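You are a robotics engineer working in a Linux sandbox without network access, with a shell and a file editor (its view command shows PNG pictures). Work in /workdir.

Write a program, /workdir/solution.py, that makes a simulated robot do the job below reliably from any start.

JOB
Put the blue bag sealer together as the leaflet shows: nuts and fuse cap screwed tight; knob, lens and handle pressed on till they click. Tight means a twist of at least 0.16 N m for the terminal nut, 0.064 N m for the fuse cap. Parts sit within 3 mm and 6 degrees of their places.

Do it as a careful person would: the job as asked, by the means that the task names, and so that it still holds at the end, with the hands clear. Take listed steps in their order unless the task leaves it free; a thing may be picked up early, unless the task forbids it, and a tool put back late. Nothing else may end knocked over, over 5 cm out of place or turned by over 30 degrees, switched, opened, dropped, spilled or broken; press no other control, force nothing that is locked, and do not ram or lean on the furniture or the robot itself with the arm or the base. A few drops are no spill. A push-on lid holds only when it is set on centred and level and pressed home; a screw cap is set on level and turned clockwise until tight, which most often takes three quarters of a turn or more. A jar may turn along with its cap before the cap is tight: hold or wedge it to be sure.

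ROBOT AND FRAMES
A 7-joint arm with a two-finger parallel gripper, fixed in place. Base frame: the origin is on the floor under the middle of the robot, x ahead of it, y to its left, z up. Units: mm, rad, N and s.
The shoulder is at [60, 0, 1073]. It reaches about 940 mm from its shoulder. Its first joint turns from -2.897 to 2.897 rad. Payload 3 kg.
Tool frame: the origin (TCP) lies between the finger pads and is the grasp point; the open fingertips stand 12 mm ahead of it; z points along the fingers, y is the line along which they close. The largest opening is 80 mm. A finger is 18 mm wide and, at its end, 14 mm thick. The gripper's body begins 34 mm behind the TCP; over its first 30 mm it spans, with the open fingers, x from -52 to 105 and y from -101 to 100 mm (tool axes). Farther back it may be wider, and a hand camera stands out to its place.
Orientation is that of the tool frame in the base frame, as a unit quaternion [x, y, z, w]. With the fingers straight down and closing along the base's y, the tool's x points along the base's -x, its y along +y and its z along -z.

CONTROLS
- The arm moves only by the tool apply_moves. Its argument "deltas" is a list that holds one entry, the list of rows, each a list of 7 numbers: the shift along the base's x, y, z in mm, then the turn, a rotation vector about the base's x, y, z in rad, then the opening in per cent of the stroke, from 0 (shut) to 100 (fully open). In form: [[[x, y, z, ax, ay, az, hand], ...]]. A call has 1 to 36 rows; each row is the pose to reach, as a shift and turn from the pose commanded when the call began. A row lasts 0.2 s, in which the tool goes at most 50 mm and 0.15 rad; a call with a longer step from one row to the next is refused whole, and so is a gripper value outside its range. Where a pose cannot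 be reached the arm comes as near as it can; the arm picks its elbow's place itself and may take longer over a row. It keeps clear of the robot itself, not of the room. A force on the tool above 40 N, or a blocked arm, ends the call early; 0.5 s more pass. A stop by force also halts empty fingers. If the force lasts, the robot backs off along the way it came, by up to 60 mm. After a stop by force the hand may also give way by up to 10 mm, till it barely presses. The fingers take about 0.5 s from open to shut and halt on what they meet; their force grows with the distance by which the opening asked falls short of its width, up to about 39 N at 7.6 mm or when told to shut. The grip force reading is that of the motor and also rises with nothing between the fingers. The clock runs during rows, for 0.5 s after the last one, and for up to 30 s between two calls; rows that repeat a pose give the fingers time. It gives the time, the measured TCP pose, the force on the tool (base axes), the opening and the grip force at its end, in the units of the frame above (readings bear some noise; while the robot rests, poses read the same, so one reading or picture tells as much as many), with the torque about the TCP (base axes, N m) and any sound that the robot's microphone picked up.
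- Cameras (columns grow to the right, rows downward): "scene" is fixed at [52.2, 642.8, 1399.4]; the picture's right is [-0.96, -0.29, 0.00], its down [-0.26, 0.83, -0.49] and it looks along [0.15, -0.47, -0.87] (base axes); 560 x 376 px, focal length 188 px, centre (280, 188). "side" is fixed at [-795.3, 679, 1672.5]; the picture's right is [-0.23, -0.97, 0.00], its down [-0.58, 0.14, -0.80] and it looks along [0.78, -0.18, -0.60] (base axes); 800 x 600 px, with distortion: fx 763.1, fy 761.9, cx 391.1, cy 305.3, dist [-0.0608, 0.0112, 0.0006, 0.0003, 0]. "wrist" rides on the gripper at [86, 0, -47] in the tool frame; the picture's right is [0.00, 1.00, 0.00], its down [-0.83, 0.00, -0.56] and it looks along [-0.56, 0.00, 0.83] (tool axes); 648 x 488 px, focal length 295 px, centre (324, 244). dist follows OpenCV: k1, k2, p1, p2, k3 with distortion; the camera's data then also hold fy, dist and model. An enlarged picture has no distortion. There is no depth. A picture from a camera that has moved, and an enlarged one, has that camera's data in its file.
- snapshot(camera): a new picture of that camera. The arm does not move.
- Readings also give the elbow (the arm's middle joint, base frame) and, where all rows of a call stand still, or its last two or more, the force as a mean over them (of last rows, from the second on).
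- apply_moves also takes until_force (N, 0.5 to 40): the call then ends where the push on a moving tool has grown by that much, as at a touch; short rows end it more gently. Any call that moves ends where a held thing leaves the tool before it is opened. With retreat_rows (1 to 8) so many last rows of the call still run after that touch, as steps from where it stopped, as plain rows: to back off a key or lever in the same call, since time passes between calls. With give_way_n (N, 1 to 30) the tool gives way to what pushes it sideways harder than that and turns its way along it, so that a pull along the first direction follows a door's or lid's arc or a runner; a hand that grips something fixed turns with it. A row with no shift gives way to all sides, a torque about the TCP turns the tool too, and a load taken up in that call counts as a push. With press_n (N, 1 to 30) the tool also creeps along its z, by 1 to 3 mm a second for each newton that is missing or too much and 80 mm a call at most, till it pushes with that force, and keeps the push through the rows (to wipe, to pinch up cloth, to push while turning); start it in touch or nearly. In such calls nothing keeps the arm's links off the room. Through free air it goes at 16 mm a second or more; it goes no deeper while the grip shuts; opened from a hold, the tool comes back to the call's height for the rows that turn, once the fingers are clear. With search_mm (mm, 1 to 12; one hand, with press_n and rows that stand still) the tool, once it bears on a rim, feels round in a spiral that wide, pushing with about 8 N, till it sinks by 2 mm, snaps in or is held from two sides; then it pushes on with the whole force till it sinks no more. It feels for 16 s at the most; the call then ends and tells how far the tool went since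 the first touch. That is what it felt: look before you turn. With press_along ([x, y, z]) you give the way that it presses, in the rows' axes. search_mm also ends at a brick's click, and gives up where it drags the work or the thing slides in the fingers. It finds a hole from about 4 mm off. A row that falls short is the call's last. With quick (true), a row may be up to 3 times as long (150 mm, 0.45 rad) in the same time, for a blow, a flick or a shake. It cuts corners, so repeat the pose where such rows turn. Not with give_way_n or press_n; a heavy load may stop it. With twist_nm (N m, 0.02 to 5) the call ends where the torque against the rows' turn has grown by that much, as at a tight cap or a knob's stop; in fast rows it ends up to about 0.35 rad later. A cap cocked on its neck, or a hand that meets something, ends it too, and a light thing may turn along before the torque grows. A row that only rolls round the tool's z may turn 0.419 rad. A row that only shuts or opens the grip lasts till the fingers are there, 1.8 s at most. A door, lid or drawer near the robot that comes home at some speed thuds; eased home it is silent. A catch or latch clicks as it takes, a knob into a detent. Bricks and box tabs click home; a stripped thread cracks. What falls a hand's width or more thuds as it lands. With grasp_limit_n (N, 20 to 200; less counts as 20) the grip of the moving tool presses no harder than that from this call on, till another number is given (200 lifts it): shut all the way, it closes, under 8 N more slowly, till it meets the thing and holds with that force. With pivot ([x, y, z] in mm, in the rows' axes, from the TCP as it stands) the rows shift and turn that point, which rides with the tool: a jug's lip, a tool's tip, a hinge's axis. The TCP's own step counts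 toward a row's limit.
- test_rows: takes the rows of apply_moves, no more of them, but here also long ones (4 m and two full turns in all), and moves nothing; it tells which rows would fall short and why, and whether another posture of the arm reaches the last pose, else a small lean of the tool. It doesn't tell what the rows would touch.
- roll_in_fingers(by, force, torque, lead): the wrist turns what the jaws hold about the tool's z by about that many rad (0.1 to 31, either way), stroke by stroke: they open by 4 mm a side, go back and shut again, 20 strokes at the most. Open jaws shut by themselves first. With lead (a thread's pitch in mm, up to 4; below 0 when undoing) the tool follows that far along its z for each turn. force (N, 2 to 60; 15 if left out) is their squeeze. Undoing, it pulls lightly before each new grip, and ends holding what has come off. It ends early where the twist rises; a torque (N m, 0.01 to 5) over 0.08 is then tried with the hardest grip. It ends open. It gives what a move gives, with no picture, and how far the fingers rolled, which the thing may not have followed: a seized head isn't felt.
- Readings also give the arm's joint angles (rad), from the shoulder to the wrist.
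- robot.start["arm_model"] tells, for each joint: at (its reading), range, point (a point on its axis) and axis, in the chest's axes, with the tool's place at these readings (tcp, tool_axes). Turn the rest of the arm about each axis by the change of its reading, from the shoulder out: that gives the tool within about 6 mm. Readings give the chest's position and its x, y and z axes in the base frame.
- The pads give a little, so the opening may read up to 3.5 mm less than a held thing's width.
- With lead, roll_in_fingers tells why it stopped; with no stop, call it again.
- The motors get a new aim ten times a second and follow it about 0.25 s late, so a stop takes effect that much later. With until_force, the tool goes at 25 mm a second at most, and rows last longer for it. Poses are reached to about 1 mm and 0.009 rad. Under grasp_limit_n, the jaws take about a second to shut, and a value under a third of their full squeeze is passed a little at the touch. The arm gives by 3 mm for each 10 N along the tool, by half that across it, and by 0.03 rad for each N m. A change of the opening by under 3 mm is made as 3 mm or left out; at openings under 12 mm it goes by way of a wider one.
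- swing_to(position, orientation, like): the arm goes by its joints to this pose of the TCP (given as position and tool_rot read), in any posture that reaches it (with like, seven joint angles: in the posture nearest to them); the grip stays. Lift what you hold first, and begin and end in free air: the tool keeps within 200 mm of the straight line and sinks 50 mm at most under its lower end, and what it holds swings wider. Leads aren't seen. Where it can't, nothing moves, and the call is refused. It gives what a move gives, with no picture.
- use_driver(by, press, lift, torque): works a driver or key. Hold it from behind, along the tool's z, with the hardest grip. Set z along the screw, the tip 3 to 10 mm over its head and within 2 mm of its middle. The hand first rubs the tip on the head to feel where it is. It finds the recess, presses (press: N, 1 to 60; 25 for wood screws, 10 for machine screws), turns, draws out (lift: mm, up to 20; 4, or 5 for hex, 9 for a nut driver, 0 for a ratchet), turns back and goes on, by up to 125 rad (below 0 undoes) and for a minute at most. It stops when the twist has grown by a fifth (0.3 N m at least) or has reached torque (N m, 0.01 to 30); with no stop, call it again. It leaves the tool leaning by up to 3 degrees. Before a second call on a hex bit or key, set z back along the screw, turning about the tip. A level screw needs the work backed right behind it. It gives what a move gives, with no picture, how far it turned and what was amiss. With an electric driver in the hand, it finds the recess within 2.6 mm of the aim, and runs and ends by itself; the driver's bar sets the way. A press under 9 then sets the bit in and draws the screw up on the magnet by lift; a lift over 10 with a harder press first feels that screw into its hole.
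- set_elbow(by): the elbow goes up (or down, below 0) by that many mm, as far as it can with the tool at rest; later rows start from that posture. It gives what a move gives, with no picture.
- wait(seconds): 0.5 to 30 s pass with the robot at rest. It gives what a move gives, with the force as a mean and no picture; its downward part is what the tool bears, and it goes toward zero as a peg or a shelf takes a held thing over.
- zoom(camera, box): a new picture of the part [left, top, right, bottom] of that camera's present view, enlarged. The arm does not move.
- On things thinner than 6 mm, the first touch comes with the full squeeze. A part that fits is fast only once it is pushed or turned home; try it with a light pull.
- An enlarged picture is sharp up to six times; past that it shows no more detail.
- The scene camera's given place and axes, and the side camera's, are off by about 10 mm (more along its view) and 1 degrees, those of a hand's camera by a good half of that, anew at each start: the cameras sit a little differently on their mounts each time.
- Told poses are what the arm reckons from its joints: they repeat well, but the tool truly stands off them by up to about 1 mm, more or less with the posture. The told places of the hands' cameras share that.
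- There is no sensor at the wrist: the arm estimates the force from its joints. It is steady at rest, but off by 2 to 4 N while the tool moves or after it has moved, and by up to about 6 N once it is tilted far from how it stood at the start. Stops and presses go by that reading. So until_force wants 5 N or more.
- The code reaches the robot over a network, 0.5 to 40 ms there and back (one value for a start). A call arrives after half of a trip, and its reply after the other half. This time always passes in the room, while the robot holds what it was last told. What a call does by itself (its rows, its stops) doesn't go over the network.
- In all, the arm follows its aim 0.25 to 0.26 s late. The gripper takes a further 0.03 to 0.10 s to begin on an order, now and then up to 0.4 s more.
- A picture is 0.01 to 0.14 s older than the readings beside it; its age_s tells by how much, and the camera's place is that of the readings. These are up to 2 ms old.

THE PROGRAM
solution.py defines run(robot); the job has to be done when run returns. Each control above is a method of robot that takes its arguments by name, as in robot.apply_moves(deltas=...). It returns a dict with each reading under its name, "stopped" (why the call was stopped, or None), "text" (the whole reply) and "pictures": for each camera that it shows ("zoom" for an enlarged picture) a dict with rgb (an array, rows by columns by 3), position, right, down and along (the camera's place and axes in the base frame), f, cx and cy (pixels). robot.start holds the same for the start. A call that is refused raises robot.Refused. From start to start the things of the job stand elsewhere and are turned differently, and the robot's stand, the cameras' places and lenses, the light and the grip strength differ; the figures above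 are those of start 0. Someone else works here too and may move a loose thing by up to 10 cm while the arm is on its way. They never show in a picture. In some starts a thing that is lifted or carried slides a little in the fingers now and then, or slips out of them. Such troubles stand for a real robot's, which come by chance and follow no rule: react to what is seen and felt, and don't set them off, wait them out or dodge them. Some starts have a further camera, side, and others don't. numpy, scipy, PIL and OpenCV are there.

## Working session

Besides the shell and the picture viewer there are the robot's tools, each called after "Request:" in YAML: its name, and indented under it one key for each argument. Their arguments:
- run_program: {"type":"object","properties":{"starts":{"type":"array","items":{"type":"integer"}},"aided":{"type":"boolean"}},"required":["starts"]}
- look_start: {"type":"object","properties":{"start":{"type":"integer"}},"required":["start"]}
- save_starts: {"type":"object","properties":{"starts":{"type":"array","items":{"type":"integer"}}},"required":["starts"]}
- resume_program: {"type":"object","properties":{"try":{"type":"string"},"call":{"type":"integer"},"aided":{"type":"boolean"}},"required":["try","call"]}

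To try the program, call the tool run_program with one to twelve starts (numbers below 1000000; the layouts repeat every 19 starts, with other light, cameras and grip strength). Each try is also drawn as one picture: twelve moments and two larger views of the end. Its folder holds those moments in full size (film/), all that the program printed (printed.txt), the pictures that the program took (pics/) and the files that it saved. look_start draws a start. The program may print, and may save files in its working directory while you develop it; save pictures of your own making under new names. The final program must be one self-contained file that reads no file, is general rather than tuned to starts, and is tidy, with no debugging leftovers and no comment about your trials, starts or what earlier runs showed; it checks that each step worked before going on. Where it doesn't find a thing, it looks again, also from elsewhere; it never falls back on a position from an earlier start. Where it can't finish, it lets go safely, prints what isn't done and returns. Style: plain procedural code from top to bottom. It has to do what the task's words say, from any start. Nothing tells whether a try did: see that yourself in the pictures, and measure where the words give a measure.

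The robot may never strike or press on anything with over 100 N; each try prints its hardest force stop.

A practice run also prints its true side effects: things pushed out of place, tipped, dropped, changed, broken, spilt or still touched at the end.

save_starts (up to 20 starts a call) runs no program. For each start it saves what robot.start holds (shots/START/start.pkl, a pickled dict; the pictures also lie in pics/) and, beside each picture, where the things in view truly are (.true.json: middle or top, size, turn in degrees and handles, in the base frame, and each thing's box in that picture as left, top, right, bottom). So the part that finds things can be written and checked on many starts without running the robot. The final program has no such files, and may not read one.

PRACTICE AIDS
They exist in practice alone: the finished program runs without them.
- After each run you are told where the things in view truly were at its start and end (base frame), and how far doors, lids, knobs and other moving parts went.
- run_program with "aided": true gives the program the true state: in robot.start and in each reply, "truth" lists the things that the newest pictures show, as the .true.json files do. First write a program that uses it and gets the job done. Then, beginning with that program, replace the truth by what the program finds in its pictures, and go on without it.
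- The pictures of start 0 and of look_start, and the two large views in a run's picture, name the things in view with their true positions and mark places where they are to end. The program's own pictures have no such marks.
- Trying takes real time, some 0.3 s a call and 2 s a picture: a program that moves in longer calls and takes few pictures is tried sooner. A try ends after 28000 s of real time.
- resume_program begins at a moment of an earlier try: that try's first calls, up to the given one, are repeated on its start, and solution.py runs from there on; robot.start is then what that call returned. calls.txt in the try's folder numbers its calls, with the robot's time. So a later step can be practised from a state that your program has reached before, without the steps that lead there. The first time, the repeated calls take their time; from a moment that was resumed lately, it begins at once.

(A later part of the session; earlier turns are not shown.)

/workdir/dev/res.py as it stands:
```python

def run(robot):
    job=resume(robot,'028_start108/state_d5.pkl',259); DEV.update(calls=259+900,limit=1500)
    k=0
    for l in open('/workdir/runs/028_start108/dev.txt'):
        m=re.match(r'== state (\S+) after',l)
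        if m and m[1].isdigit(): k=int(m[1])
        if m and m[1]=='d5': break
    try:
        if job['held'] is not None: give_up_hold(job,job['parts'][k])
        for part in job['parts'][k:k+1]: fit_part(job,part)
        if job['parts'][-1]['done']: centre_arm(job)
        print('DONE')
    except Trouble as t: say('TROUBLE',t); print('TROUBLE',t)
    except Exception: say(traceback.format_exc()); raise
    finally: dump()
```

```bash
cd /workdir && wc -l src/*.py && cat build.sh && cat res.sh && ls runs | tail -5
```

```text
    50 src/10_geometry.py
   276 src/20_edges.py
   170 src/30_shapes.py
   109 src/32_calib.py
   135 src/34_finding.py
   154 src/36_hunting.py
   166 src/40_robot.py
    78 src/45_space.py
   195 src/50_survey.py
   209 src/55_grips.py
   222 src/60_fetch.py
   292 src/70_fitting.py
    55 src/80_main.py
  2111 total
#!/bin/bash
# usage: build.sh [dev files]  -> solution.py
cd /workdir; cat $(ls src/*.py | sort) "$@" > solution.py; python3 -m py_compile solution.py
#!/bin/bash
# usage: res.sh RUN_DIR STATE [number of parts]  -> builds a resume program, prints the call
cd /workdir; call=$(grep "== state $2 after" runs/$1/dev.txt | awk '{print $6}')
cat > dev/res.py <<F

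def run(robot):
    job=resume(robot,'$1/state_$2.pkl',$call); DEV.update(calls=$call+900,limit=1500)
    k=0
    for l in open('/workdir/runs/$1/dev.txt'):
        m=re.match(r'== state (\S+) after',l)
        if m and m[1].isdigit(): k=int(m[1])
        if m and m[1]=='$2': break
    try:
        if job['held'] is not None: give_up_hold(job,job['parts'][k])
        for part in job['parts'][k:k+${3:-1}]: fit_part(job,part)
        if job['parts'][-1]['done']: centre_arm(job)
        print('DONE')
    except Trouble as t: say('TROUBLE',t); print('TROUBLE',t)
    except Exception: say(traceback.format_exc()); raise
    finally: dump()
F
./build.sh dev/common.py dev/res.py; echo call $call
032_start0
032_start19
033_start110
034_start110
035_start108
```

```bash
cd /workdir && cat src/60_fetch.py
```

```text
# ---------------------------------------------------------------- fetching a part and setting it down

# The hinge pin's head overhangs its rests, so a jolt tips it like this.
PIN_TIPPED = pose((0, 20, 0), (0.3, 0, 0)) @ pose((0, -20, 0))


def screens_for(job, part):
    """The shapes that may hide some of the part."""
    stand = named(job, "stand")["pose"]
    screens = [(SHAPES["case"], job["case"])] + fitted_shapes(job)
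    return screens + ([(SHAPES["stand"], stand)] if part["name"] == "fuse" and stand is not None else [])


def lose(part, place):
    """Notes that the part has to be looked for, round that place first."""
    part["pose"], part["last"] = None, place


def doubt(part):
    """Notes that the part is not where it was taken to be."""
    part["missed"].append(part["pose"][:3, 3])
    lose(part, part["pose"][:3, 3])


def look_closely(job, part, views):
    """Takes one more view of a loose part and corrects its pose; returns whether it is still there."""
    views.append(take_view(job))
    screens, guesses = screens_for(job, part), [(part["pose"], (0, 0, 0)), (part["pose"], (6, 6, 2))]
    if part["name"] == "pin" and part["pose"][2, 1] < 0.1:
        guesses.append((part["pose"] @ PIN_TIPPED, (6, 6, 2)))
    T, sure = max((pin_down(part["name"], guess, views, span, screens=screens) for guess, span in guesses),
                  key=lambda found: found[1])
    _, still = pin_down(part["name"], T, views[-1:], (0, 0, 0), 0.0, screens)
    if min(sure, still) < (0.6 if FACES[part["name"]][0] == "black" and part["last"] is not None else 0.8) * SURE:
        return False
    part["pose"] = T
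    return True


def look_from_above(job, part, hand, height, views):
    """Looks at the part with the open hand upright, that far over its pose; returns whether the part is there."""
    above = hand_pose(hand[:3, 3] + height * UP, heading_of(hand))
    above = above if within_reach(above) else raised(hand, height)
    job["opening"] = 100.0
    travel(job, clear_height(job, above, STROKE, obstacles(job, None)))
    return look_closely(job, part, views)


def feel_way(job, target, pace):
    """Goes to the target until the hand touches something; returns how far short of it the hand stays."""
    for _ in range(2):
        move(job, target, pace=pace, until_force=TOUCH)
        short = np.linalg.norm(tool_pose(job)[:3, 3] - target[:3, 3])
        if short < 1.5:
            break
    return short


def let_go(job):
    set_opening(job, job["reading"]["width"] + 8)
    back = backed(tool_pose(job), 22)
    move(job, back, raised(back, 23), pace=10)
    set_opening(job, STROKE)
    job["held"] = None


def holding(job):
    return job["held"] is not None and job["reading"]["width"] > job["width"] - 2.5


def close_in(job, hand, opening):
    """Brings the fingers round a part; returns whether nothing was in their way."""
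    job["opening"] = 100 * opening / STROKE
    near = clear_height(job, backed(hand, 28), opening, obstacles(job, None), MARGIN / 2)
    if near[2, 2] > -0.95:
        travel(job, near)
    else:
        move(job, near, pace=8)
    return feel_way(job, hand, 5) < 3.5


def shove(job, part):
    """Moves a part out of a tight place, if there is a way; returns whether there is."""
    way = choose_shove(job, part)
    if way is None:
        return False
    hand, slack, shift = way
    if close_in(job, hand, 0):
        move(job, shifted(tool_pose(job), shift + slack * unit(shift) - 0.7 * UP), pace=3, until_force=1.5 * TOUCH)
        part["pose"] = shifted(part["pose"], (tool_pose(job) - hand)[:3, 3] * (1, 1, 0) - slack * unit(shift))
        move(job, shifted(tool_pose(job), 2 * UP - slack * unit(shift)))
    move(job, backed(tool_pose(job), 40), pace=10)
    return True


def size_up(job, part):
    """Looks at the part twice on the way down; returns the grip for it, or None if it is not there to be taken."""
    views, grip = [], None
    for height in (135, 45):
        grip = choose_grip(job, part)
        if grip is None or not look_from_above(job, part, part["pose"] @ grip["hand"], height, views):
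            doubt(part)
            return None
    return grip


def grip_part(job, part):
    """Takes hold of the part, or makes room round it first. Returns whether it is in the fingers."""
    grip = size_up(job, part)
    if grip is None or not grip["clear"] and (part["name"] not in LONG or job["bumps"]) and shove(job, part):
        return False
    hand, width, opening = part["pose"] @ grip["hand"], grip["width"], min(STROKE, grip["width"] + ROOM)
    part.update(home=part["home"] if "home" in part else part["pose"], direct=grip["direct"], swing=grip["swing"])
    if close_in(job, hand, opening):
        shut = set_opening(job, 0, grasp_limit_n=200)
        if width - 4.5 < shut < grip["widest"]:
            job["held"], job["width"] = grip["held"], min(shut, width)
            job["held"][[0, 2], 3] += (inverse(tool_pose(job)) @ hand)[[0, 2], 3]
            return True
    if job["reading"]["width"] > width:
        job["bumps"].append(apply(tool_pose(job), grid_of((-6, 6), (-opening / 2 - 7, opening / 2 + 7), [FINGERTIP])))
    else:
        doubt(part)
    job["opening"] = 100 * opening / STROKE
    let_go(job)
    return False


def see_held(job, part, view):
    """Corrects where the part sits in the fingers, in which it may have slid; returns whether it shows there."""
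    name, start, screens = part["name"], view["tool"] @ job["held"], screens_for(job, part)
    closing = np.abs(job["held"][1, :3]) > 0.7
    freedom = np.r_[np.where(closing, 0.3, 1.0), np.where(closing, 0.02, 0.004) * telling_turns(name)]
    if not PERIODS[name]:
        freedom = np.array([1, 1, 0.5, 0.005, 0.005, 0])
    tilts = np.outer(np.linspace(-0.24, 0.24, 17), (0, 1, 0))
    slid = scan(SHAPES[name], start, [view], (3 * (name in LONG), 0, 9), 1.0, tilts, screens, view["tool"])
    T, share = fit_near_or_far(SHAPES[name], start, slid, view, freedom, screens, 0.8)
    if share > 0.35:
        job["held"] = inverse(view["tool"]) @ T
    return share > 0.25 and holding(job)


def tray_stays(job, part):
    """Raises the held part a little; returns whether the knob tray clearly stays where it is."""
    shape, tray, view = SHAPES["tray"], named(job, "tray"), take_view(job)
    near = scan(shape, tray["pose"], [view], (12, 12, 0), 1.5, np.outer(np.linspace(-0.08, 0.08, 9), UP))
    before, _ = fit(shape, near, [view], (2, 2, 1, 0.02, 0.02, 0.01))
    tray["pose"] = level_pose((*before[:2, 3], job["case"][2, 3]), yaw_of(before))
    move(job, raised(tool_pose(job), 12), pace=3)
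    view, edge = take_view(job), apply(inverse(before), tool_pose(job)[:3, 3]) * (1, 1, 0)
    edge *= np.abs(edge) == np.abs(edge).max()
    tipped = before @ pose(-edge, 6 * np.cross(edge, UP) / (edge @ edge)) @ pose(edge)
    still, *lifted = (fit(shape, T, [view], (1, 1, 0.3, 0.003, 0.003, 0.005))[1] for T in (before, tipped, raised(before, 12)))
    see_held(job, part, view)
    return still > max(lifted) + 0.12


def ease_off_rim(job, part):
    """Holds a part that is jammed on the knob tray's rim up a little, until the tray's own weight has drawn the rim out."""
    start = tool_pose(job)
    for _ in range(12):
        part["jammed"] = not tray_stays(job, part)
        if not part["jammed"] or not holding(job):
            return
        underside = apply(tool_pose(job) @ job["held"], BODIES[part["name"]])[:, 2].min()
        move(job, raised(tool_pose(job), job["case"][2, 3] + RIM + 1 - underside), pace=3)
        for _ in range(6):
            command(job, "wait", seconds=30)
    feel_way(job, start, 3)
    let_go(job)
    raise Trouble(f"the {part['label']} is stuck to the tray")


def lift(job, part):
    """Lifts the gripped part clear; returns whether it has come along."""
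    tray, rim = named(job, "tray")["pose"], BODIES["tray"][BODIES["tray"][:, 2] > RIM - 1]
    if tray is not None and (part["jammed"] or len(around(apply(tray, rim), part["pose"][:3, 3], job["width"] / 2 - 5))):
        ease_off_rim(job, part)
    move(job, clear_with_load(job, part, tool_pose(job), obstacles(job, part)), pace=6)
    return see_held(job, part, take_view(job))


def free_spot(job, part, points):
    """A pose from which an upright hand can take the part up: where it first lay, or on the counter before the case."""
    name, body = part["name"], BODIES[part["name"]]
    _, pinch, width, _ = min(pinches(name), key=lambda place: place[0])
    spots = [(crowding(job, part["home"] @ pinch, width, points), part["home"])]
    for x, y in grid_of(np.arange(-300, 301, 20), (-157, -130, -100)):
        T = job["counter"] @ pose((x, y, -body[:, 2].min()))
        nearby = around(points, T[:3, 3], 260)
        if not (np.abs(apply(inverse(T), nearby) - MIDDLES[name])[:, :2] < np.ptp(body, axis=0)[:2] / 2 + MARGIN).all(axis=1).any():
            spots.append((crowding(job, T @ pinch, width, nearby) + 6 + 0.01 * abs(x), T))
    return min(spots, key=lambda spot: spot[0])[1]


def set_down(job, part):
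    """Sets the held part down, as nearly the right way up as the hand can turn it.
    Returns the pose that it then has, or None if it is yet to tip over."""
    name, points = part["name"], obstacles(job, part)
    spot, attitude = free_spot(job, part, points), best_attitude(name, job["held"], slant_of(name, part["pose"][2, :3]))[1]
    choices = []
    for turn in np.arange(0, 6.2, np.pi if name in LONG else np.pi / 8):
        hand = level_pose((0, 0, 0), yaw_of(spot) - yaw_of(attitude @ job["held"]) + turn) @ attitude
        place = apply(spot, MIDDLES[name]) - apply(hand @ job["held"], MIDDLES[name])
        place[2] = apply(spot, BODIES[name])[:, 2].min() - apply(hand @ job["held"], BODIES[name])[:, 2].min()
        hand = clear_height(job, shifted(hand, place), job["width"] + ROOM, points, 1.0)
        cost = hand[2, 3] + 2 * abs(wrist_angle(hand) - wrist_angle(tool_pose(job))) + 500 * (not within_reach(hand))
        choices.append((cost, hand, spot @ pose(MIDDLES[name], turn * UP) @ pose(-MIDDLES[name])))
    _, hand, resting = min(choices, key=lambda choice: choice[0])
    part["set_downs"] += 1
    there = transport(job, part, hand) and feel_way(job, hand, 3) < 10
    return resting if there and holding(job) and slant_of(name, (hand @ job["held"])[2, :3]) < 0.3 else None


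def give_up_hold(job, part):
    """Sets the part down if it is still in the fingers, and lets go."""
    part["pose"] = set_down(job, part) if holding(job) else None
    part["last"] = apply(tool_pose(job) @ job["held"], MIDDLES[part["name"]])
    let_go(job)
```

```bash
cd /workdir && cat src/55_grips.py
```

```text
# ---------------------------------------------------------------- choosing a grip

# How each part is gripped: its width there, the TCP's place in its frame, how far the fingertips then reach down
# its sides, and the places along it between which the grip may shift.
GRIPS = {
    "bar": (22, (30, 0, 14), 6, (-90, 90)), "element": (6, (30, 0, 8.3), 4.7, (-90, 90)),
    "cover": (28.4, (30, 0, 10), 11.7, (-80, 80)), "rail": (13, (30, 0, 16), 5, (-70, 70)),
    "arm": (36, (20, 0, 31), 15, (10, 30)), "nut": (23, (0, 0, 15.5), 9.5, None), "fuse": (6.2, (0, 0, 32), 12, None),
    "cap": (23.3, (0, 0, 22), 14, None), "knob": (25, (0, 0, 15), 12, None), "lens": (17, (0, 0, 15), 10, None),
    "pin": (16, (0, -3, 3), 9, None), "handle": (46, (0, 0, 17), 11, None),
}
ROOM, CLASH = 10.0, 60.0
PIVOT = pose((0, 0, 7))
LEANS, PITCHES = (0, -0.08, -0.16, -0.24, 0.12, 0.24), (-0.53, -0.3, 0, 0.3, 0.6, 0.9)
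ROLLS = {roll: pose(turn=(roll, 0, 0)) for roll in (0, -0.12, 0.12, -0.22, 0.22, -0.32, 0.32)}
ATTITUDES = np.array([hand_pose((0, 0, 0), 0, pitch) @ pose(turn=(roll, 0, 0))
                      for pitch, roll in grid_of(np.arange(-16, 25), np.arange(-28, 29)) * 0.05])
HEADROOM = np.array([-lowest_point(attitude, 30) for attitude in ATTITUDES])


def slant_of(name, up):
    """How far a part is from lying as it does in the sealer, given the vertical in its own frame."""
    if name == "pin":
        return np.arcsin(np.clip(np.abs(up[..., 1]), 0, 1))
    return np.arccos(np.clip(np.abs(up[..., 2]) if name in REVERSIBLE else up[..., 2], -1, 1))


def symmetries(name):
    """The motions after which a part is the same."""
    turns = [level_pose((0, 0, 0), turn) for turn in np.arange(0, 6.2, PERIODS[name] or np.pi / 12)]
    return turns + [flipped(name, T) for T in turns if name in REVERSIBLE]


def pinches(name):
    """The places to pinch a part: a cost, the hand's pose in the part's frame, the width and the fingertips' reach."""
    width, place, overlap, span = GRIPS[name]
    if span:
        return [(0.05 * abs(along - place[0]) + cost, hand_pose((along, 0, place[2]), heading), width, overlap)
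                for along in np.arange(span[0], span[1] + 1, 10)
                for cost, heading in ((0, np.pi), (20, 0))[:1 + (name == "arm")]]
    if name == "pin":
        return [(0, hand_pose(place, np.pi / 2), width, overlap), (8, hand_pose(place, -np.pi / 2), width, overlap)]
    if name == "handle":
        return [(0, hand_pose(place, 0), width, overlap), (5, hand_pose(place, np.pi / 2), 72, overlap)]
    return [(0.4 * lower, hand_pose(place - lower * UP, 0), width, overlap + lower)
            for lower in ((0, 5, 10) if name == "fuse" else (0,))]


def side_pinches(name):
    """Further places to pinch a part that has to be tipped over."""
    width, _, overlap, span = GRIPS[name]
    if name == "pin":
        return [(0, pose(turn=(-np.pi / 2, 0, 0)) @ hand_pose((0, 0, 62), heading), 6, 10) for heading in (1.57, -1.57)]
    if name == "element":
        return [(abs(along) - 110, hand_pose((along, 0, 8.3), 0), 16, overlap) for along in (-122, -116, -110, 110, 116, 122)]
    if not span:
        return []
    low, high = 15 * (name == "arm"), FACES[name][1]
    sides = [(np.pi / 2, width, high - low), (-np.pi / 2, width, high - low), (np.pi, high - low, width)]
    return [(0.05 * abs(along), pose((along, 0, (low + high) / 2), (turn, 0, 0))
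             @ hand_pose((0, 0, depth / 2 + FINGERTIP - min(overlap, 8)), heading), across, min(overlap, 8))
            for along in np.arange(-span[1], span[1] + 1, 20) for turn, depth, across in sides for heading in (0, np.pi)]


def pinch_variants(name, overlap, leans):
    """Ways to lean and shift the hand on a pinch: a cost, the lean, the change of pose and how deep the pads bite."""
    contact, variants = np.outer(np.arange(FINGERTIP - overlap, 20), UP), []
    lifts = np.arange(0, 5 if name == "arm" else 11, 1 if name in ("fuse", "lens") else 2)
    for lean, lift, aside in grid_of(leans, lifts, (0,) if PERIODS[name] else (0, -3, 3)):
        change = PIVOT @ pose(turn=(0, lean, 0)) @ inverse(PIVOT) @ pose((aside, 0, -lift))
        x, _, z = apply(inverse(change), contact).T
        variants.append((1.5 * lift + 0.8 * abs(aside), lean, change, np.minimum(9 - np.abs(x), FINGERTIP - z).max()))
    return [variant for variant in variants if variant[3] > 1.4]


def grip_choices(job, part, places, most_lean, most_roll, price):
    """The ways to grip the part, the cheapest first: a cost, the hand's pose in the part's frame, the part's pose in the
    hand once the fingers have shut and squared it, its width and the hand's roll. Price tells the cost of the latter pose."""
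    name, usual, choices = part["name"], yaw_of(job["case"]) + np.pi / 2 + 0.4, []
    for cost, pinch, width, overlap in places:
        for same in symmetries(name):
            hand = part["pose"] @ same @ pinch
            plumb = np.arctan2(-hand[2, 0], -hand[2, 2])
            leans = [lean for lean in np.r_[LEANS, wrap(plumb + np.array(PITCHES))]
                     if abs(lean) <= most_lean and -0.6 < wrap(lean - plumb) < 1 and abs(hand[2, 1]) < 0.6]
            for extra, lean, change, bite in pinch_variants(name, overlap, leans):
                held = inverse(pinch @ change)
                extra += cost + price(held) + 1.5 * abs(wrap(heading_of(hand) - usual)) + 4 * abs(wrap(lean - plumb))
                choices += [(extra + 35 * abs(roll) + 4 * max(0, 4 - bite + abs(roll) * width / 2),
                             same @ pinch @ change @ rolled, held, width, roll) for roll, rolled in ROLLS.items()
                            if not roll or abs(roll) <= most_roll and abs(lean) < 0.3 and bite - abs(roll) * width / 2 > 2]
    return sorted(choices, key=lambda choice: choice[0])


def best_attitude(name, held, slant):
    """The cost of letting a part go so that it comes to lie better than at that slant, and the hand's attitude for it."""
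    tipping = np.arctan2(*np.ptp(BODIES[name][:, 1:], axis=0))
    limit = (tipping if slant < np.pi - tipping else np.pi - tipping) - 0.15
    ups = ATTITUDES[:, 2, :3] @ held[:3, :3]
    slants = slant_of(name, ups)
    costs = 25 * slants + 200 * (slants > limit) + HEADROOM + 300 * np.abs(ups[:, 0]) * (name in LONG)
    return costs.min(), ATTITUDES[costs.argmin()]


def seat_for(job, part, held):
    """The part's seat, turned in the way that suits the hand best among those that fit."""
    seat = job["case"] @ part["seat"]
    period = PERIODS[part["name"]]
    turn = wrap(yaw_of(job["case"]) + part["heading"] + part["swing"] - heading_of(seat @ inverse(held)))
    return seat @ pose(turn=(0, 0, period * np.round(turn / period) if period else turn))


def crowding(job, hand, width, points):
    """The cost of the hand coming close to things; it is high where it would touch them."""
    opening = min(STROKE, width + ROOM)
    if not within_reach(hand) or lowest_point(hand, opening) < job["case"][2, 3] + 0.3:
        return np.inf
    gap = clearance(hand, opening, points, width - 4)
    return 2 * max(0.0, 3 - gap) + CLASH * (gap < 0.3)


def crowding_at_seat(job, part, held, width, points):
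    """The cost of the hand coming close to things at the seat, and the swing from its usual heading that helps most."""
    costs = []
    for swing in np.arange(-4, 5) * np.pi / 6 if held[2, 2] > -0.9 and not PERIODS[part["name"]] else [0.0]:
        hand = raised(seat_for(job, dict(part, swing=swing), held) @ inverse(held), stop_distance(part, held) + 0.5)
        depth = np.clip(-0.2 - clearance(hand, width + 6, points, width - 4), 0, 4) if within_reach(hand) else np.inf
        costs.append((20 * depth + abs(swing), swing))
    return min(costs)


def choose_grip(job, part):
    """The best way to grip the part: the hand's pose in the part's frame ("hand"), the part's pose in the hand ("held"),
    its width, the most that the fingers may read on it ("widest"), whether the hand stays clear of other things,
    whether the part can go straight to its seat or has to be set down first, and the swing at the seat.
    None if the hand can't get at the part."""
    name, points, best = part["name"], obstacles(job, part), {"cost": np.inf}
    here, there = (around(points, T[:3, 3], 215 if name in LONG else 170) for T in (part["pose"], job["case"] @ part["seat"]))
    slant, free_lean = slant_of(name, part["pose"][2, :3]), 0.3 if name in (*LONG, "pin") else np.pi
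    limits = {"arm": (0.1, 0.0), "fuse": (1.25, 0.12)}.get(name, (min(free_lean, 0.5), 0.12))
    detour = 20 + 8 * part["set_downs"]
    plans = [(True, pinches(name), *limits, lambda held: 22 * np.arccos(-held[2, 2])),
             (False, pinches(name) + side_pinches(name), free_lean, 1, lambda held: detour + best_attitude(name, held, slant)[0])]
    for direct, *plan in plans:
        for cost, hand, held, width, roll in grip_choices(job, part, *plan) if best["cost"] > 35 else []:
            if cost > best["cost"]:
                break
            crowd = crowding(job, part["pose"] @ hand, width, here)
            extra, swing = crowding_at_seat(job, part, held, width, there) if direct and cost + crowd < best["cost"] else (0, 0.0)
            if cost + crowd + extra < best["cost"]:
                best = {"cost": cost + crowd + extra, "hand": hand, "held": held, "width": width, "clear": crowd < CLASH,
                        "widest": width + 0.6 + 0.5 * width * abs(roll), "direct": direct, "swing": swing}
    return best if "hand" in best else None


def plain_holds(name, T, heading):
    """A few upright poses of the hand on a part that lies at T, each with the part's width."""
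    if PERIODS[name] and slant_of(name, T[2, :3]) < 0.3:
        return [(raised(T @ pinch, 4 if name == "pin" else 2), width) for _, pinch, width, _ in pinches(name)]
    return [(hand_pose(apply(T, MIDDLES[name]) + FINGERTIP * UP, turn) @ pose((aside, 0, 0)), GRIPS[name][0])
            for turn, aside in grid_of(heading + np.arange(0, 6.2, np.pi / 4), (-3, 3))]


def ways_out(job, part, points):
    """The ways to shift a part to where the fingers can get round it: a cost, a frame under the part with its x
    that way, and the shift."""
    name, middle = part["name"], apply(part["pose"], MIDDLES[part["name"]])
    body, ways = apply(part["pose"], BODIES[name]), []
    for heading in yaw_of(part["pose"] if name in LONG else job["case"]) + np.arange(0, 6.2, np.pi / 24):
        frame = level_pose((*middle[:2], body[:, 2].min()), heading)
        own, (x, y, z) = apply(inverse(frame), body), apply(inverse(frame), points).T
        in_the_way = (x > 0) & (np.abs(y) < own[:, 1].max() - 1.5) & (z > 2) & (z < max(6, own[:, 2].max()))
        shift = frame[:3, 0] * min(45.0, x[in_the_way].min(initial=999.0) - own[:, 0].max() - 15)
        if shift @ frame[:3, 0] > 15 and apply(inverse(job["counter"]), middle + shift)[1] > -175:
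            after = min(crowding(job, *hold, points) for hold in plain_holds(name, shifted(part["pose"], shift), heading))
            room = np.hypot(x - np.linalg.norm(shift), y)[z > 2].min(initial=60.0)
            ways += [(after - 0.1 * room, frame, shift)] if after < CLASH else []
    return ways


def behind(own):
    """Poses of the shut fingers that push a part along x, each with a cost and its distance from the part."""
    return [(0.2 * abs(aside) + 5 * abs(pitch), hand_pose((own[:, 0].min() - 13, aside, FINGERTIP + 3), turn, pitch), 4)
            for aside, turn, pitch in grid_of((0, -8, 8), (0, np.pi), (0, -0.15, 0.15, -0.3, 0.3))]


def on_top(own):
    """Like poses that draw a part along by pressing on its top."""
    top = own[own[:, 2] > own[:, 2].max() - 1.5]
    return [(0.2 * np.hypot(x, y), hand_pose(top.mean(axis=0) + (x, y, FINGERTIP - 2), turn), 0)
            for x, y, turn in grid_of(np.linspace(-1, 1, 5) * (0.3 * np.ptp(top[:, 0]) + 3), (-6, 0, 6), np.arange(8) * np.pi / 4)]


def choose_shove(job, part):
    """The best way to move a part out of a tight place with the shut fingers: the hand's pose to begin with,
    its distance from the part, and the part's shift. None if there is no such way."""
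    body = apply(part["pose"], BODIES[part["name"]])
    points = around(obstacles(job, part), body.mean(axis=0), 220)
    ways, choices = sorted(ways_out(job, part, points), key=lambda way: way[0])[:12], []
    for touches in (behind, on_top):
        for cost, frame, shift in ways if not choices else []:
            for extra, touch, slack in touches(apply(inverse(frame), body)):
                hand = frame @ touch
                gap = min(clearance(shifted(hand, share * shift), 0, points) for share in (0, 0.5, 1))
                if gap > 0.5 - 2 * (touches is on_top) and within_reach(hand):
                    choices.append((cost + extra - 2 * min(gap, 3) + abs(wrist_angle(hand)), hand, slack, shift))
    return min(choices, key=lambda choice: choice[0])[1:] if choices else None
```

```bash
cd /workdir && cat src/70_fitting.py src/80_main.py
```

```text
# ---------------------------------------------------------------- fitting a part

FORWARD = np.array([0.0, -1.0, 0.0])
ALONG, ACROSS = np.pi, np.pi / 2

# The side that each part comes from, its distance from its seat where it is lined up, and how near it has to come
# to where the hand stops to have found its way in.
APPROACHES = {
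    "bar": (UP, 24, 3), "element": (UP, 17, 2.5), "nut": (UP, 14, 8.5), "cover": (UP, 13, 3),
    "rail": (UP, 16, 2), "fuse": (UP, 22, 4.5), "cap": (UP, 29, 5.5), "knob": (UP, 15, 6.5),
    "lens": (UP, 14, 6.5), "arm": (UP, 45, 12), "pin": (FORWARD, 61, 2), "handle": (UP, 14, 4.5),
}

# How low over a part's seat the fingertips can go; the part settles the rest of the way when it is let go.
FLOORS = {"bar": 0.8, "element": 1.0, "cover": 0.0, "rail": 12.2, "fuse": 18.6}

# The arm hides the case below it, so the case is looked at from beside the arm's seat.
ARM_LOOKOUT = np.array([0.0, -70.0, 0.0])

# How far from its seat a part may seem to be and still sit right; most have 2.6 mm.
SEATED = {"bar": 4.0, "element": 4.5, "arm": 3.5}

# Threads: their pitch and the twist that they are turned to, a little over the one asked for.
THREADS = {"nut": (1.0, 0.19), "cap": (1.5, 0.085)}
CLICKING = ("knob", "lens", "handle")


def stop_distance(part, held):
    """How far from its seat the held part is where the hand stops."""
    tips = apply(inverse(held), grid_of((-8, 8), [0], [FINGERTIP]))
    return max(-0.5, FLOORS.get(part["name"], -np.inf) - tips[:, 2].min())


def hand_for(job, part, offset):
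    """The hand's pose that has the held part at the offset from its seat (in the case's axes)."""
    return shifted(seat_for(job, part, job["held"]), job["case"][:3, :3] @ offset) @ inverse(job["held"])


def off_seat(job, part, T):
    """How far a pose of the part is from its seat, in the case's axes."""
    return apply(inverse(job["case"] @ part["seat"]), T[:3, 3])


def see_arm(job, view, screens):
    """Corrects the pose of the fitted arm, which can swing a little on its pin."""
    arm, hinge = named(job, "arm"), job["case"] @ pose((HINGE_X, STRIP_Y, HINGE_Z))
    swings = np.outer(np.linspace(-0.02, 0.02, 11), UP)
    swung = scan(SHAPES["arm"], job["case"] @ arm["seat"], [view], (1, 1, 0), 1.0, swings, screens, hinge)
    arm["pose"], _ = fit_near_or_far(SHAPES["arm"], arm["pose"], swung, view, (0.3, 1, 0.3, 0.001, 0.001, 0.007), screens)


def see_work(job, part):
    """Looks at the held part and at the case; returns whether the case shows."""
    view = take_view(job)
    see_held(job, part, view)
    in_hand = [(SHAPES[part["name"]], view["tool"] @ job["held"])]
    case = see_case(job, view, in_hand)
    if part["name"] == "handle" and case:
        see_arm(job, view, in_hand)
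    return case


def seat_shift(job, part):
    """How far the tab for the handle stands off its place, since the arm has some play on its pin."""
    if part["name"] != "handle":
        return np.zeros(3)
    return off_seat(job, part, named(job, "arm")["pose"] @ pose((TAB_X, 0, 0))) * (1, 1, 0)


def gap_between(name, first, second):
    """The greatest distance between like points of a part in two poses."""
    return np.linalg.norm(apply(first, BODIES[name]) - apply(second, BODIES[name]), axis=1).max()


def line_up(job, part, offset):
    """Brings the held part, by sight, to the offset from its seat. Returns whether it is still held."""
    for _ in range(4):
        move(job, hand_for(job, part, offset + seat_shift(job, part)), pace=10, until_force=2 * TOUCH)
        if not holding(job):
            return False
        if part["name"] == "arm":
            see_held(job, part, take_view(job))
        else:
            see_work(job, part)
        wanted = hand_for(job, part, offset + seat_shift(job, part))
        if gap_between(part["name"], tool_pose(job) @ job["held"], wanted @ job["held"]) < (0.7 if part["name"] in LONG else 1.0):
            break
    return holding(job)


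def carry(job, part):
    """Carries the lifted part to above its seat. Returns whether it is still held."""
    side, hover, _ = APPROACHES[part["name"]]
    for _ in range(3):
        if not transport(job, part, hand_for(job, part, side * hover + ARM_LOOKOUT * (part["name"] == "arm"))):
            return False
        if see_work(job, part) or not holding(job):
            return holding(job)
        look_for_case(job)
    raise Trouble("the sealer's case does not show clearly")


def weave_arm_in(job, part):
    """Lowers the arm's hinge end into the bracket while swaying it from side to side, since the fit is close."""
    heights = np.arange(43, 32, -0.5)
    sways = 2.0 * np.sin(np.arange(len(heights)) * np.pi / 3)
    follow(job, [hand_for(job, part, (0, sway, height)) for sway, height in zip(sways, heights)], until_force=2 * TOUCH)


def outward_of(rail):
    """The way from the strip to the rail's seat, in the case's axes."""
    return unit(rail["seat"][:3, 3] - (STRIP_X, STRIP_Y, DECK))


def set_on(job, part):
    """Lines the held part up and feels it into its place. Returns whether it went in."""
    side, hover, inside = APPROACHES[part["name"]]
    across = np.array([(1, 0, 0), np.cross(side, (1, 0, 0))])
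    for dither in np.array([(0, 0), (0, 0), (0, 0.8), (0, -0.8), (0.8, 0), (-0.8, 0)]) @ across:
        if not line_up(job, part, side * hover + dither):
            return False
        if part["name"] == "arm":
            weave_arm_in(job, part)
        stop = stop_distance(part, job["held"])
        feel_way(job, hand_for(job, part, side * stop + dither + seat_shift(job, part)), 2.5)
        see_held(job, part, take_view(job))
        if not holding(job):
            return False
        if off_seat(job, part, tool_pose(job) @ job["held"]) @ side < stop + inside:
            if part["name"] == "rail":
                feel_way(job, hand_for(job, part, side * stop + 0.5 * outward_of(part)), 2.5)
            return True
    move(job, hand_for(job, part, side * hover), pace=10)
    return False


def see_at_seat(job, part):
    """Looks for the part on or just over its seat. Returns how far it is from sitting right, in mm."""
    view, shape = take_view(job), SHAPES[part["name"]]
    if not see_case(job, view, [(shape, job["case"] @ part["seat"])]):
        return None
    seat, screens = job["case"] @ part["seat"], screens_for(job, part)
    tilts = grid_of([0], np.linspace(-0.12, 0.12, 13), np.linspace(-0.05, 0.05, 5) if part["name"] in LONG else [0])
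    perched = scan(shape, raised(seat, 8), [view], (6, 6, 10), 1.5, tilts, screens)
    freedom = (2, 2, 2, 0.01, 0.02, 0.02 * bool(PERIODS[part["name"]]))
    T, share = fit_near_or_far(shape, seat, perched, view, freedom, screens)
    if share * min(1.0, colour_share(part["name"], T, [view]) / 0.2) < (0.2 if FACES[part["name"]][0] == "black" else 0.45):
        lose(part, seat[:3, 3])
        return np.inf
    part["pose"] = T
    return gap_between(part["name"], T, seat)


def wring(job, part):
    """Gives the part two last strokes with a hard grip, which end with the fingers slipping on it."""
    start = hand_pose(tool_pose(job)[:3, 3], yaw_of(job["case"]) + np.pi / 2 + 0.9)
    for _ in range(2):
        move(job, start)
        set_opening(job, 0, grasp_limit_n=38)
        stay(job, 3)
        move(job, start @ pose(turn=(0, 0, 1.5)), turn_pace=0.1)
        set_opening(job, GRIPS[part["name"]][0] + ROOM, grasp_limit_n=200)


def screw_tight(job, part):
    """Turns the part down its thread. Returns whether it is down and has stood the twist twice."""
    pitch, twist = THREADS[part["name"]]
    wrung = False
    for _ in range(7):
        rolled = command(job, "roll_in_fingers", by=3.0 if wrung else 5 * np.pi, force=20, torque=twist, lead=pitch)
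        job["opening"] = 100 * rolled["width"] / STROKE
        move(job, hand_pose(tool_pose(job)[:3, 3], yaw_of(job["case"]) + np.pi / 2 + 0.3))
        if see_at_seat(job, part) is None or part["pose"] is None or not on_its_post(job, part):
            return False
        height = max(0.0, off_seat(job, part, part["pose"])[2])
        place = apply(job["case"] @ part["seat"], np.add(GRIPS[part["name"]][1], height * UP))
        move(job, hand_pose(place, heading_of(tool_pose(job))), pace=3, until_force=TOUCH)
        if height < 1.2 and (rolled["stopped"] or wrung):
            wring(job, part)
            if wrung:
                return True
            wrung = True
    return False


def push_till_click(job, forces):
    """Pushes down with each of the forces in turn until a click has been heard."""
    for force in forces:
        if job["clicked"]:
            return
        start = tool_pose(job)
        bottom = raised(start, -3 - 0.3 * force)
        if not follow(job, path_between(start, bottom, 0.6, 0.1) + [bottom] + path_between(bottom, start, 4, 0.1),
                      until_force=force):
            move(job, start, pace=3)


def press_home(job, part):
    """Presses the part on, first in the fingers and then with their tips. Returns whether it clicked."""
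    top = apply(tool_pose(job) @ job["held"], (0, 0, FACES[part["name"]][1]))
    push_till_click(job, (18, 28))
    if not job["clicked"]:
        let_go(job)
        set_opening(job, 0)
        feel_way(job, hand_pose(top + (FINGERTIP - 3) * UP, heading_of(tool_pose(job))), 3)
        push_till_click(job, (25, 34))
    return job["clicked"]


def look_at_seat(job, part, turn):
    """Looks down at the part's seat with open fingers; returns how far the part is from sitting right."""
    heading, height = (ACROSS, 90) if part["name"] in LONG else (part["heading"], 50)
    for _ in range(2):
        place = apply(job["case"] @ part["seat"], GRIPS[part["name"]][1]) + height * UP
        travel(job, hand_pose(place, yaw_of(job["case"]) + heading + turn))
        gap = see_at_seat(job, part)
        if gap is not None:
            return gap
        look_for_case(job)
    raise Trouble("the sealer's case does not show clearly")


def inspect(job, part):
    """Whether the part sits on its seat; in doubt it is looked at from a second side."""
    return any(look_at_seat(job, part, turn) < SEATED.get(part["name"], 2.6) for turn in (0.0, 0.4))


def centre_arm(job):
    """Shuts the fingers round the handle, over its place, since the arm's free end may have swung aside on its pin."""
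    handle = named(job, "handle")
    for _ in range(3):
        if close_in(job, job["case"] @ handle["seat"] @ hand_pose(GRIPS["handle"][1], ALONG), STROKE - ROOM):
            set_opening(job, 0)
        let_go(job)
        view = take_view(job)
        see_case(job, view)
        see_arm(job, view, [(SHAPES["handle"], handle["pose"])])
        if abs(seat_shift(job, handle)[1]) < 1.8:
            return
    raise Trouble("the pressure arm does not stay over the strip")


def settle_rail(job, part):
    """Strokes the strip cover away from a rail that has caught on it, and presses the rail down with the fingertips."""
    outward = job["case"][:3, :3] @ outward_of(part)
    cover = shifted(job["case"] @ hand_pose((STRIP_X, STRIP_Y, DECK + 10 + FINGERTIP), ACROSS), -outward)
    rail = shifted(cover, 26 * outward)
    job["opening"] = 0.0
    travel(job, raised(cover, 25))
    feel_way(job, raised(cover, -0.5), 2.5)
    move(job, shifted(tool_pose(job), -3 * outward - 0.5 * UP), pace=1)
    move(job, raised(tool_pose(job), 20), raised(rail, 20), pace=10)
    feel_way(job, rail, 2.5)
    let_go(job)


def on_its_post(job, part):
    """Whether a part that is screwed or pressed on stands where only that is left to do."""
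    x, y, z = off_seat(job, part, part["pose"]) - seat_shift(job, part)
    return part["name"] in (*THREADS, *CLICKING) and np.hypot(x, y) < 3 and z < APPROACHES[part["name"]][2] + 0.5


def fit_part(job, part):
    """Fetches the part and fits it, trying again when it is lost or does not sit right."""
    name, job["bumps"] = part["name"], []
    for _ in range(10):
        if part["pose"] is None:
            look_for(job, part)
        if not grip_part(job, part):
            continue
        fast, job["clicked"] = name not in (*THREADS, *CLICKING), False
        if on_its_post(job, part) or lift(job, part) and part["direct"] and carry(job, part) and set_on(job, part):
            if not fast and tool_pose(job)[2, 2] < -0.998:
                fast = screw_tight(job, part) if name in THREADS else press_home(job, part)
            let_go(job)
        else:
            give_up_hold(job, part)
            if np.hypot(*off_seat(job, part, pose(part["last"]))[:2]) > 30:
                continue
        if fast and name in CLICKING:
            part.update(done=True, pose=job["case"] @ part["seat"])
            return
        seated = inspect(job, part)
        if not seated and name == "rail":
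            settle_rail(job, part)
            seated = inspect(job, part)
        if seated and fast:
            part["done"] = True
            return
    raise Trouble(f"the {part['label']} does not sit right")


# ---------------------------------------------------------------- the job

# The leaflet's steps: the part, its name in words, its seat in the case's frame and the hand's heading there.
STEPS = [
    ("bar", "insulating bar", (STRIP_X, STRIP_Y, DECK), ALONG),
    ("element", "heating element", (STRIP_X, STRIP_Y, DECK + 8), ALONG),
    ("nut", "terminal nut by the hinge", (STUD_X[0], STRIP_Y, DECK + 9), ACROSS),
    ("nut", "terminal nut at the free end", (STUD_X[1], STRIP_Y, DECK + 9), ACROSS),
    ("cover", "strip cover", (STRIP_X, STRIP_Y, DECK + 1), ALONG),
    ("rail", "back clamp rail", (STRIP_X, RAIL_Y[0] + 0.5, DECK), ALONG),
    ("rail", "front clamp rail", (STRIP_X, RAIL_Y[1] - 0.5, DECK), ALONG),
    ("fuse", "fuse", (FUSE_X, CONTROL_Y, DECK), ACROSS),
    ("cap", "fuse cap", (FUSE_X, CONTROL_Y, DECK + 8.5), ACROSS),
    ("knob", "timer knob", (TIMER_X, CONTROL_Y, DECK + 2), ACROSS),
    ("lens", "lamp lens", (LAMP_X, CONTROL_Y, DECK + 1.5), ACROSS),
    ("arm", "pressure arm", (0, STRIP_Y, HINGE_Z - 25), ALONG),
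    ("pin", "hinge pin", (HINGE_X, STRIP_Y - 30.2, HINGE_Z), ACROSS),
    ("handle", "handle", (TAB_X, STRIP_Y, HINGE_Z + 10), ALONG),
]


def new_job(robot):
    job = {"robot": robot, "reading": robot.start, "opening": 100.0, "case": None, "held": None,
           "clicked": False, "bumps": [], "backdrop": np.zeros((0, 3))}
    job["mount"] = job["told_mount"] = inverse(tool_pose(job)) @ told_camera(robot.start["pictures"]["wrist"])
    job["parts"] = [{"name": name, "label": label, "seat": pose(seat), "heading": heading}
                    for name, label, seat, heading in STEPS]
    job["things"] = [{"name": name} for name in ("tray", "rack", "stand")] + job["parts"]
    for thing in job["things"]:
        thing.update(pose=None, last=None, done=False, jammed=False, missed=[], set_downs=0)
    return job


def clear_away(job):
    """Puts back what is still held and lifts the hand clear."""
    if job["held"] is not None:
        give_up_hold(job, next(part for part in job["parts"] if not part["done"]))
    if job["case"] is not None:
        move(job, at_height(job, tool_pose(job), TRAVEL_HEIGHT + 60))


def run(robot):
    job = new_job(robot)
    try:
        survey(job)
        for part in job["parts"]:
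            fit_part(job, part)
        centre_arm(job)
    except (Trouble, robot.Refused) as trouble:
        print(f"Stopped: {trouble}.")
    clear_away(job)
    missing = [part["label"] for part in job["parts"] if not part["done"]]
    print("Not fitted: " + ", ".join(missing) + "." if missing else "The sealer is put together.")
```

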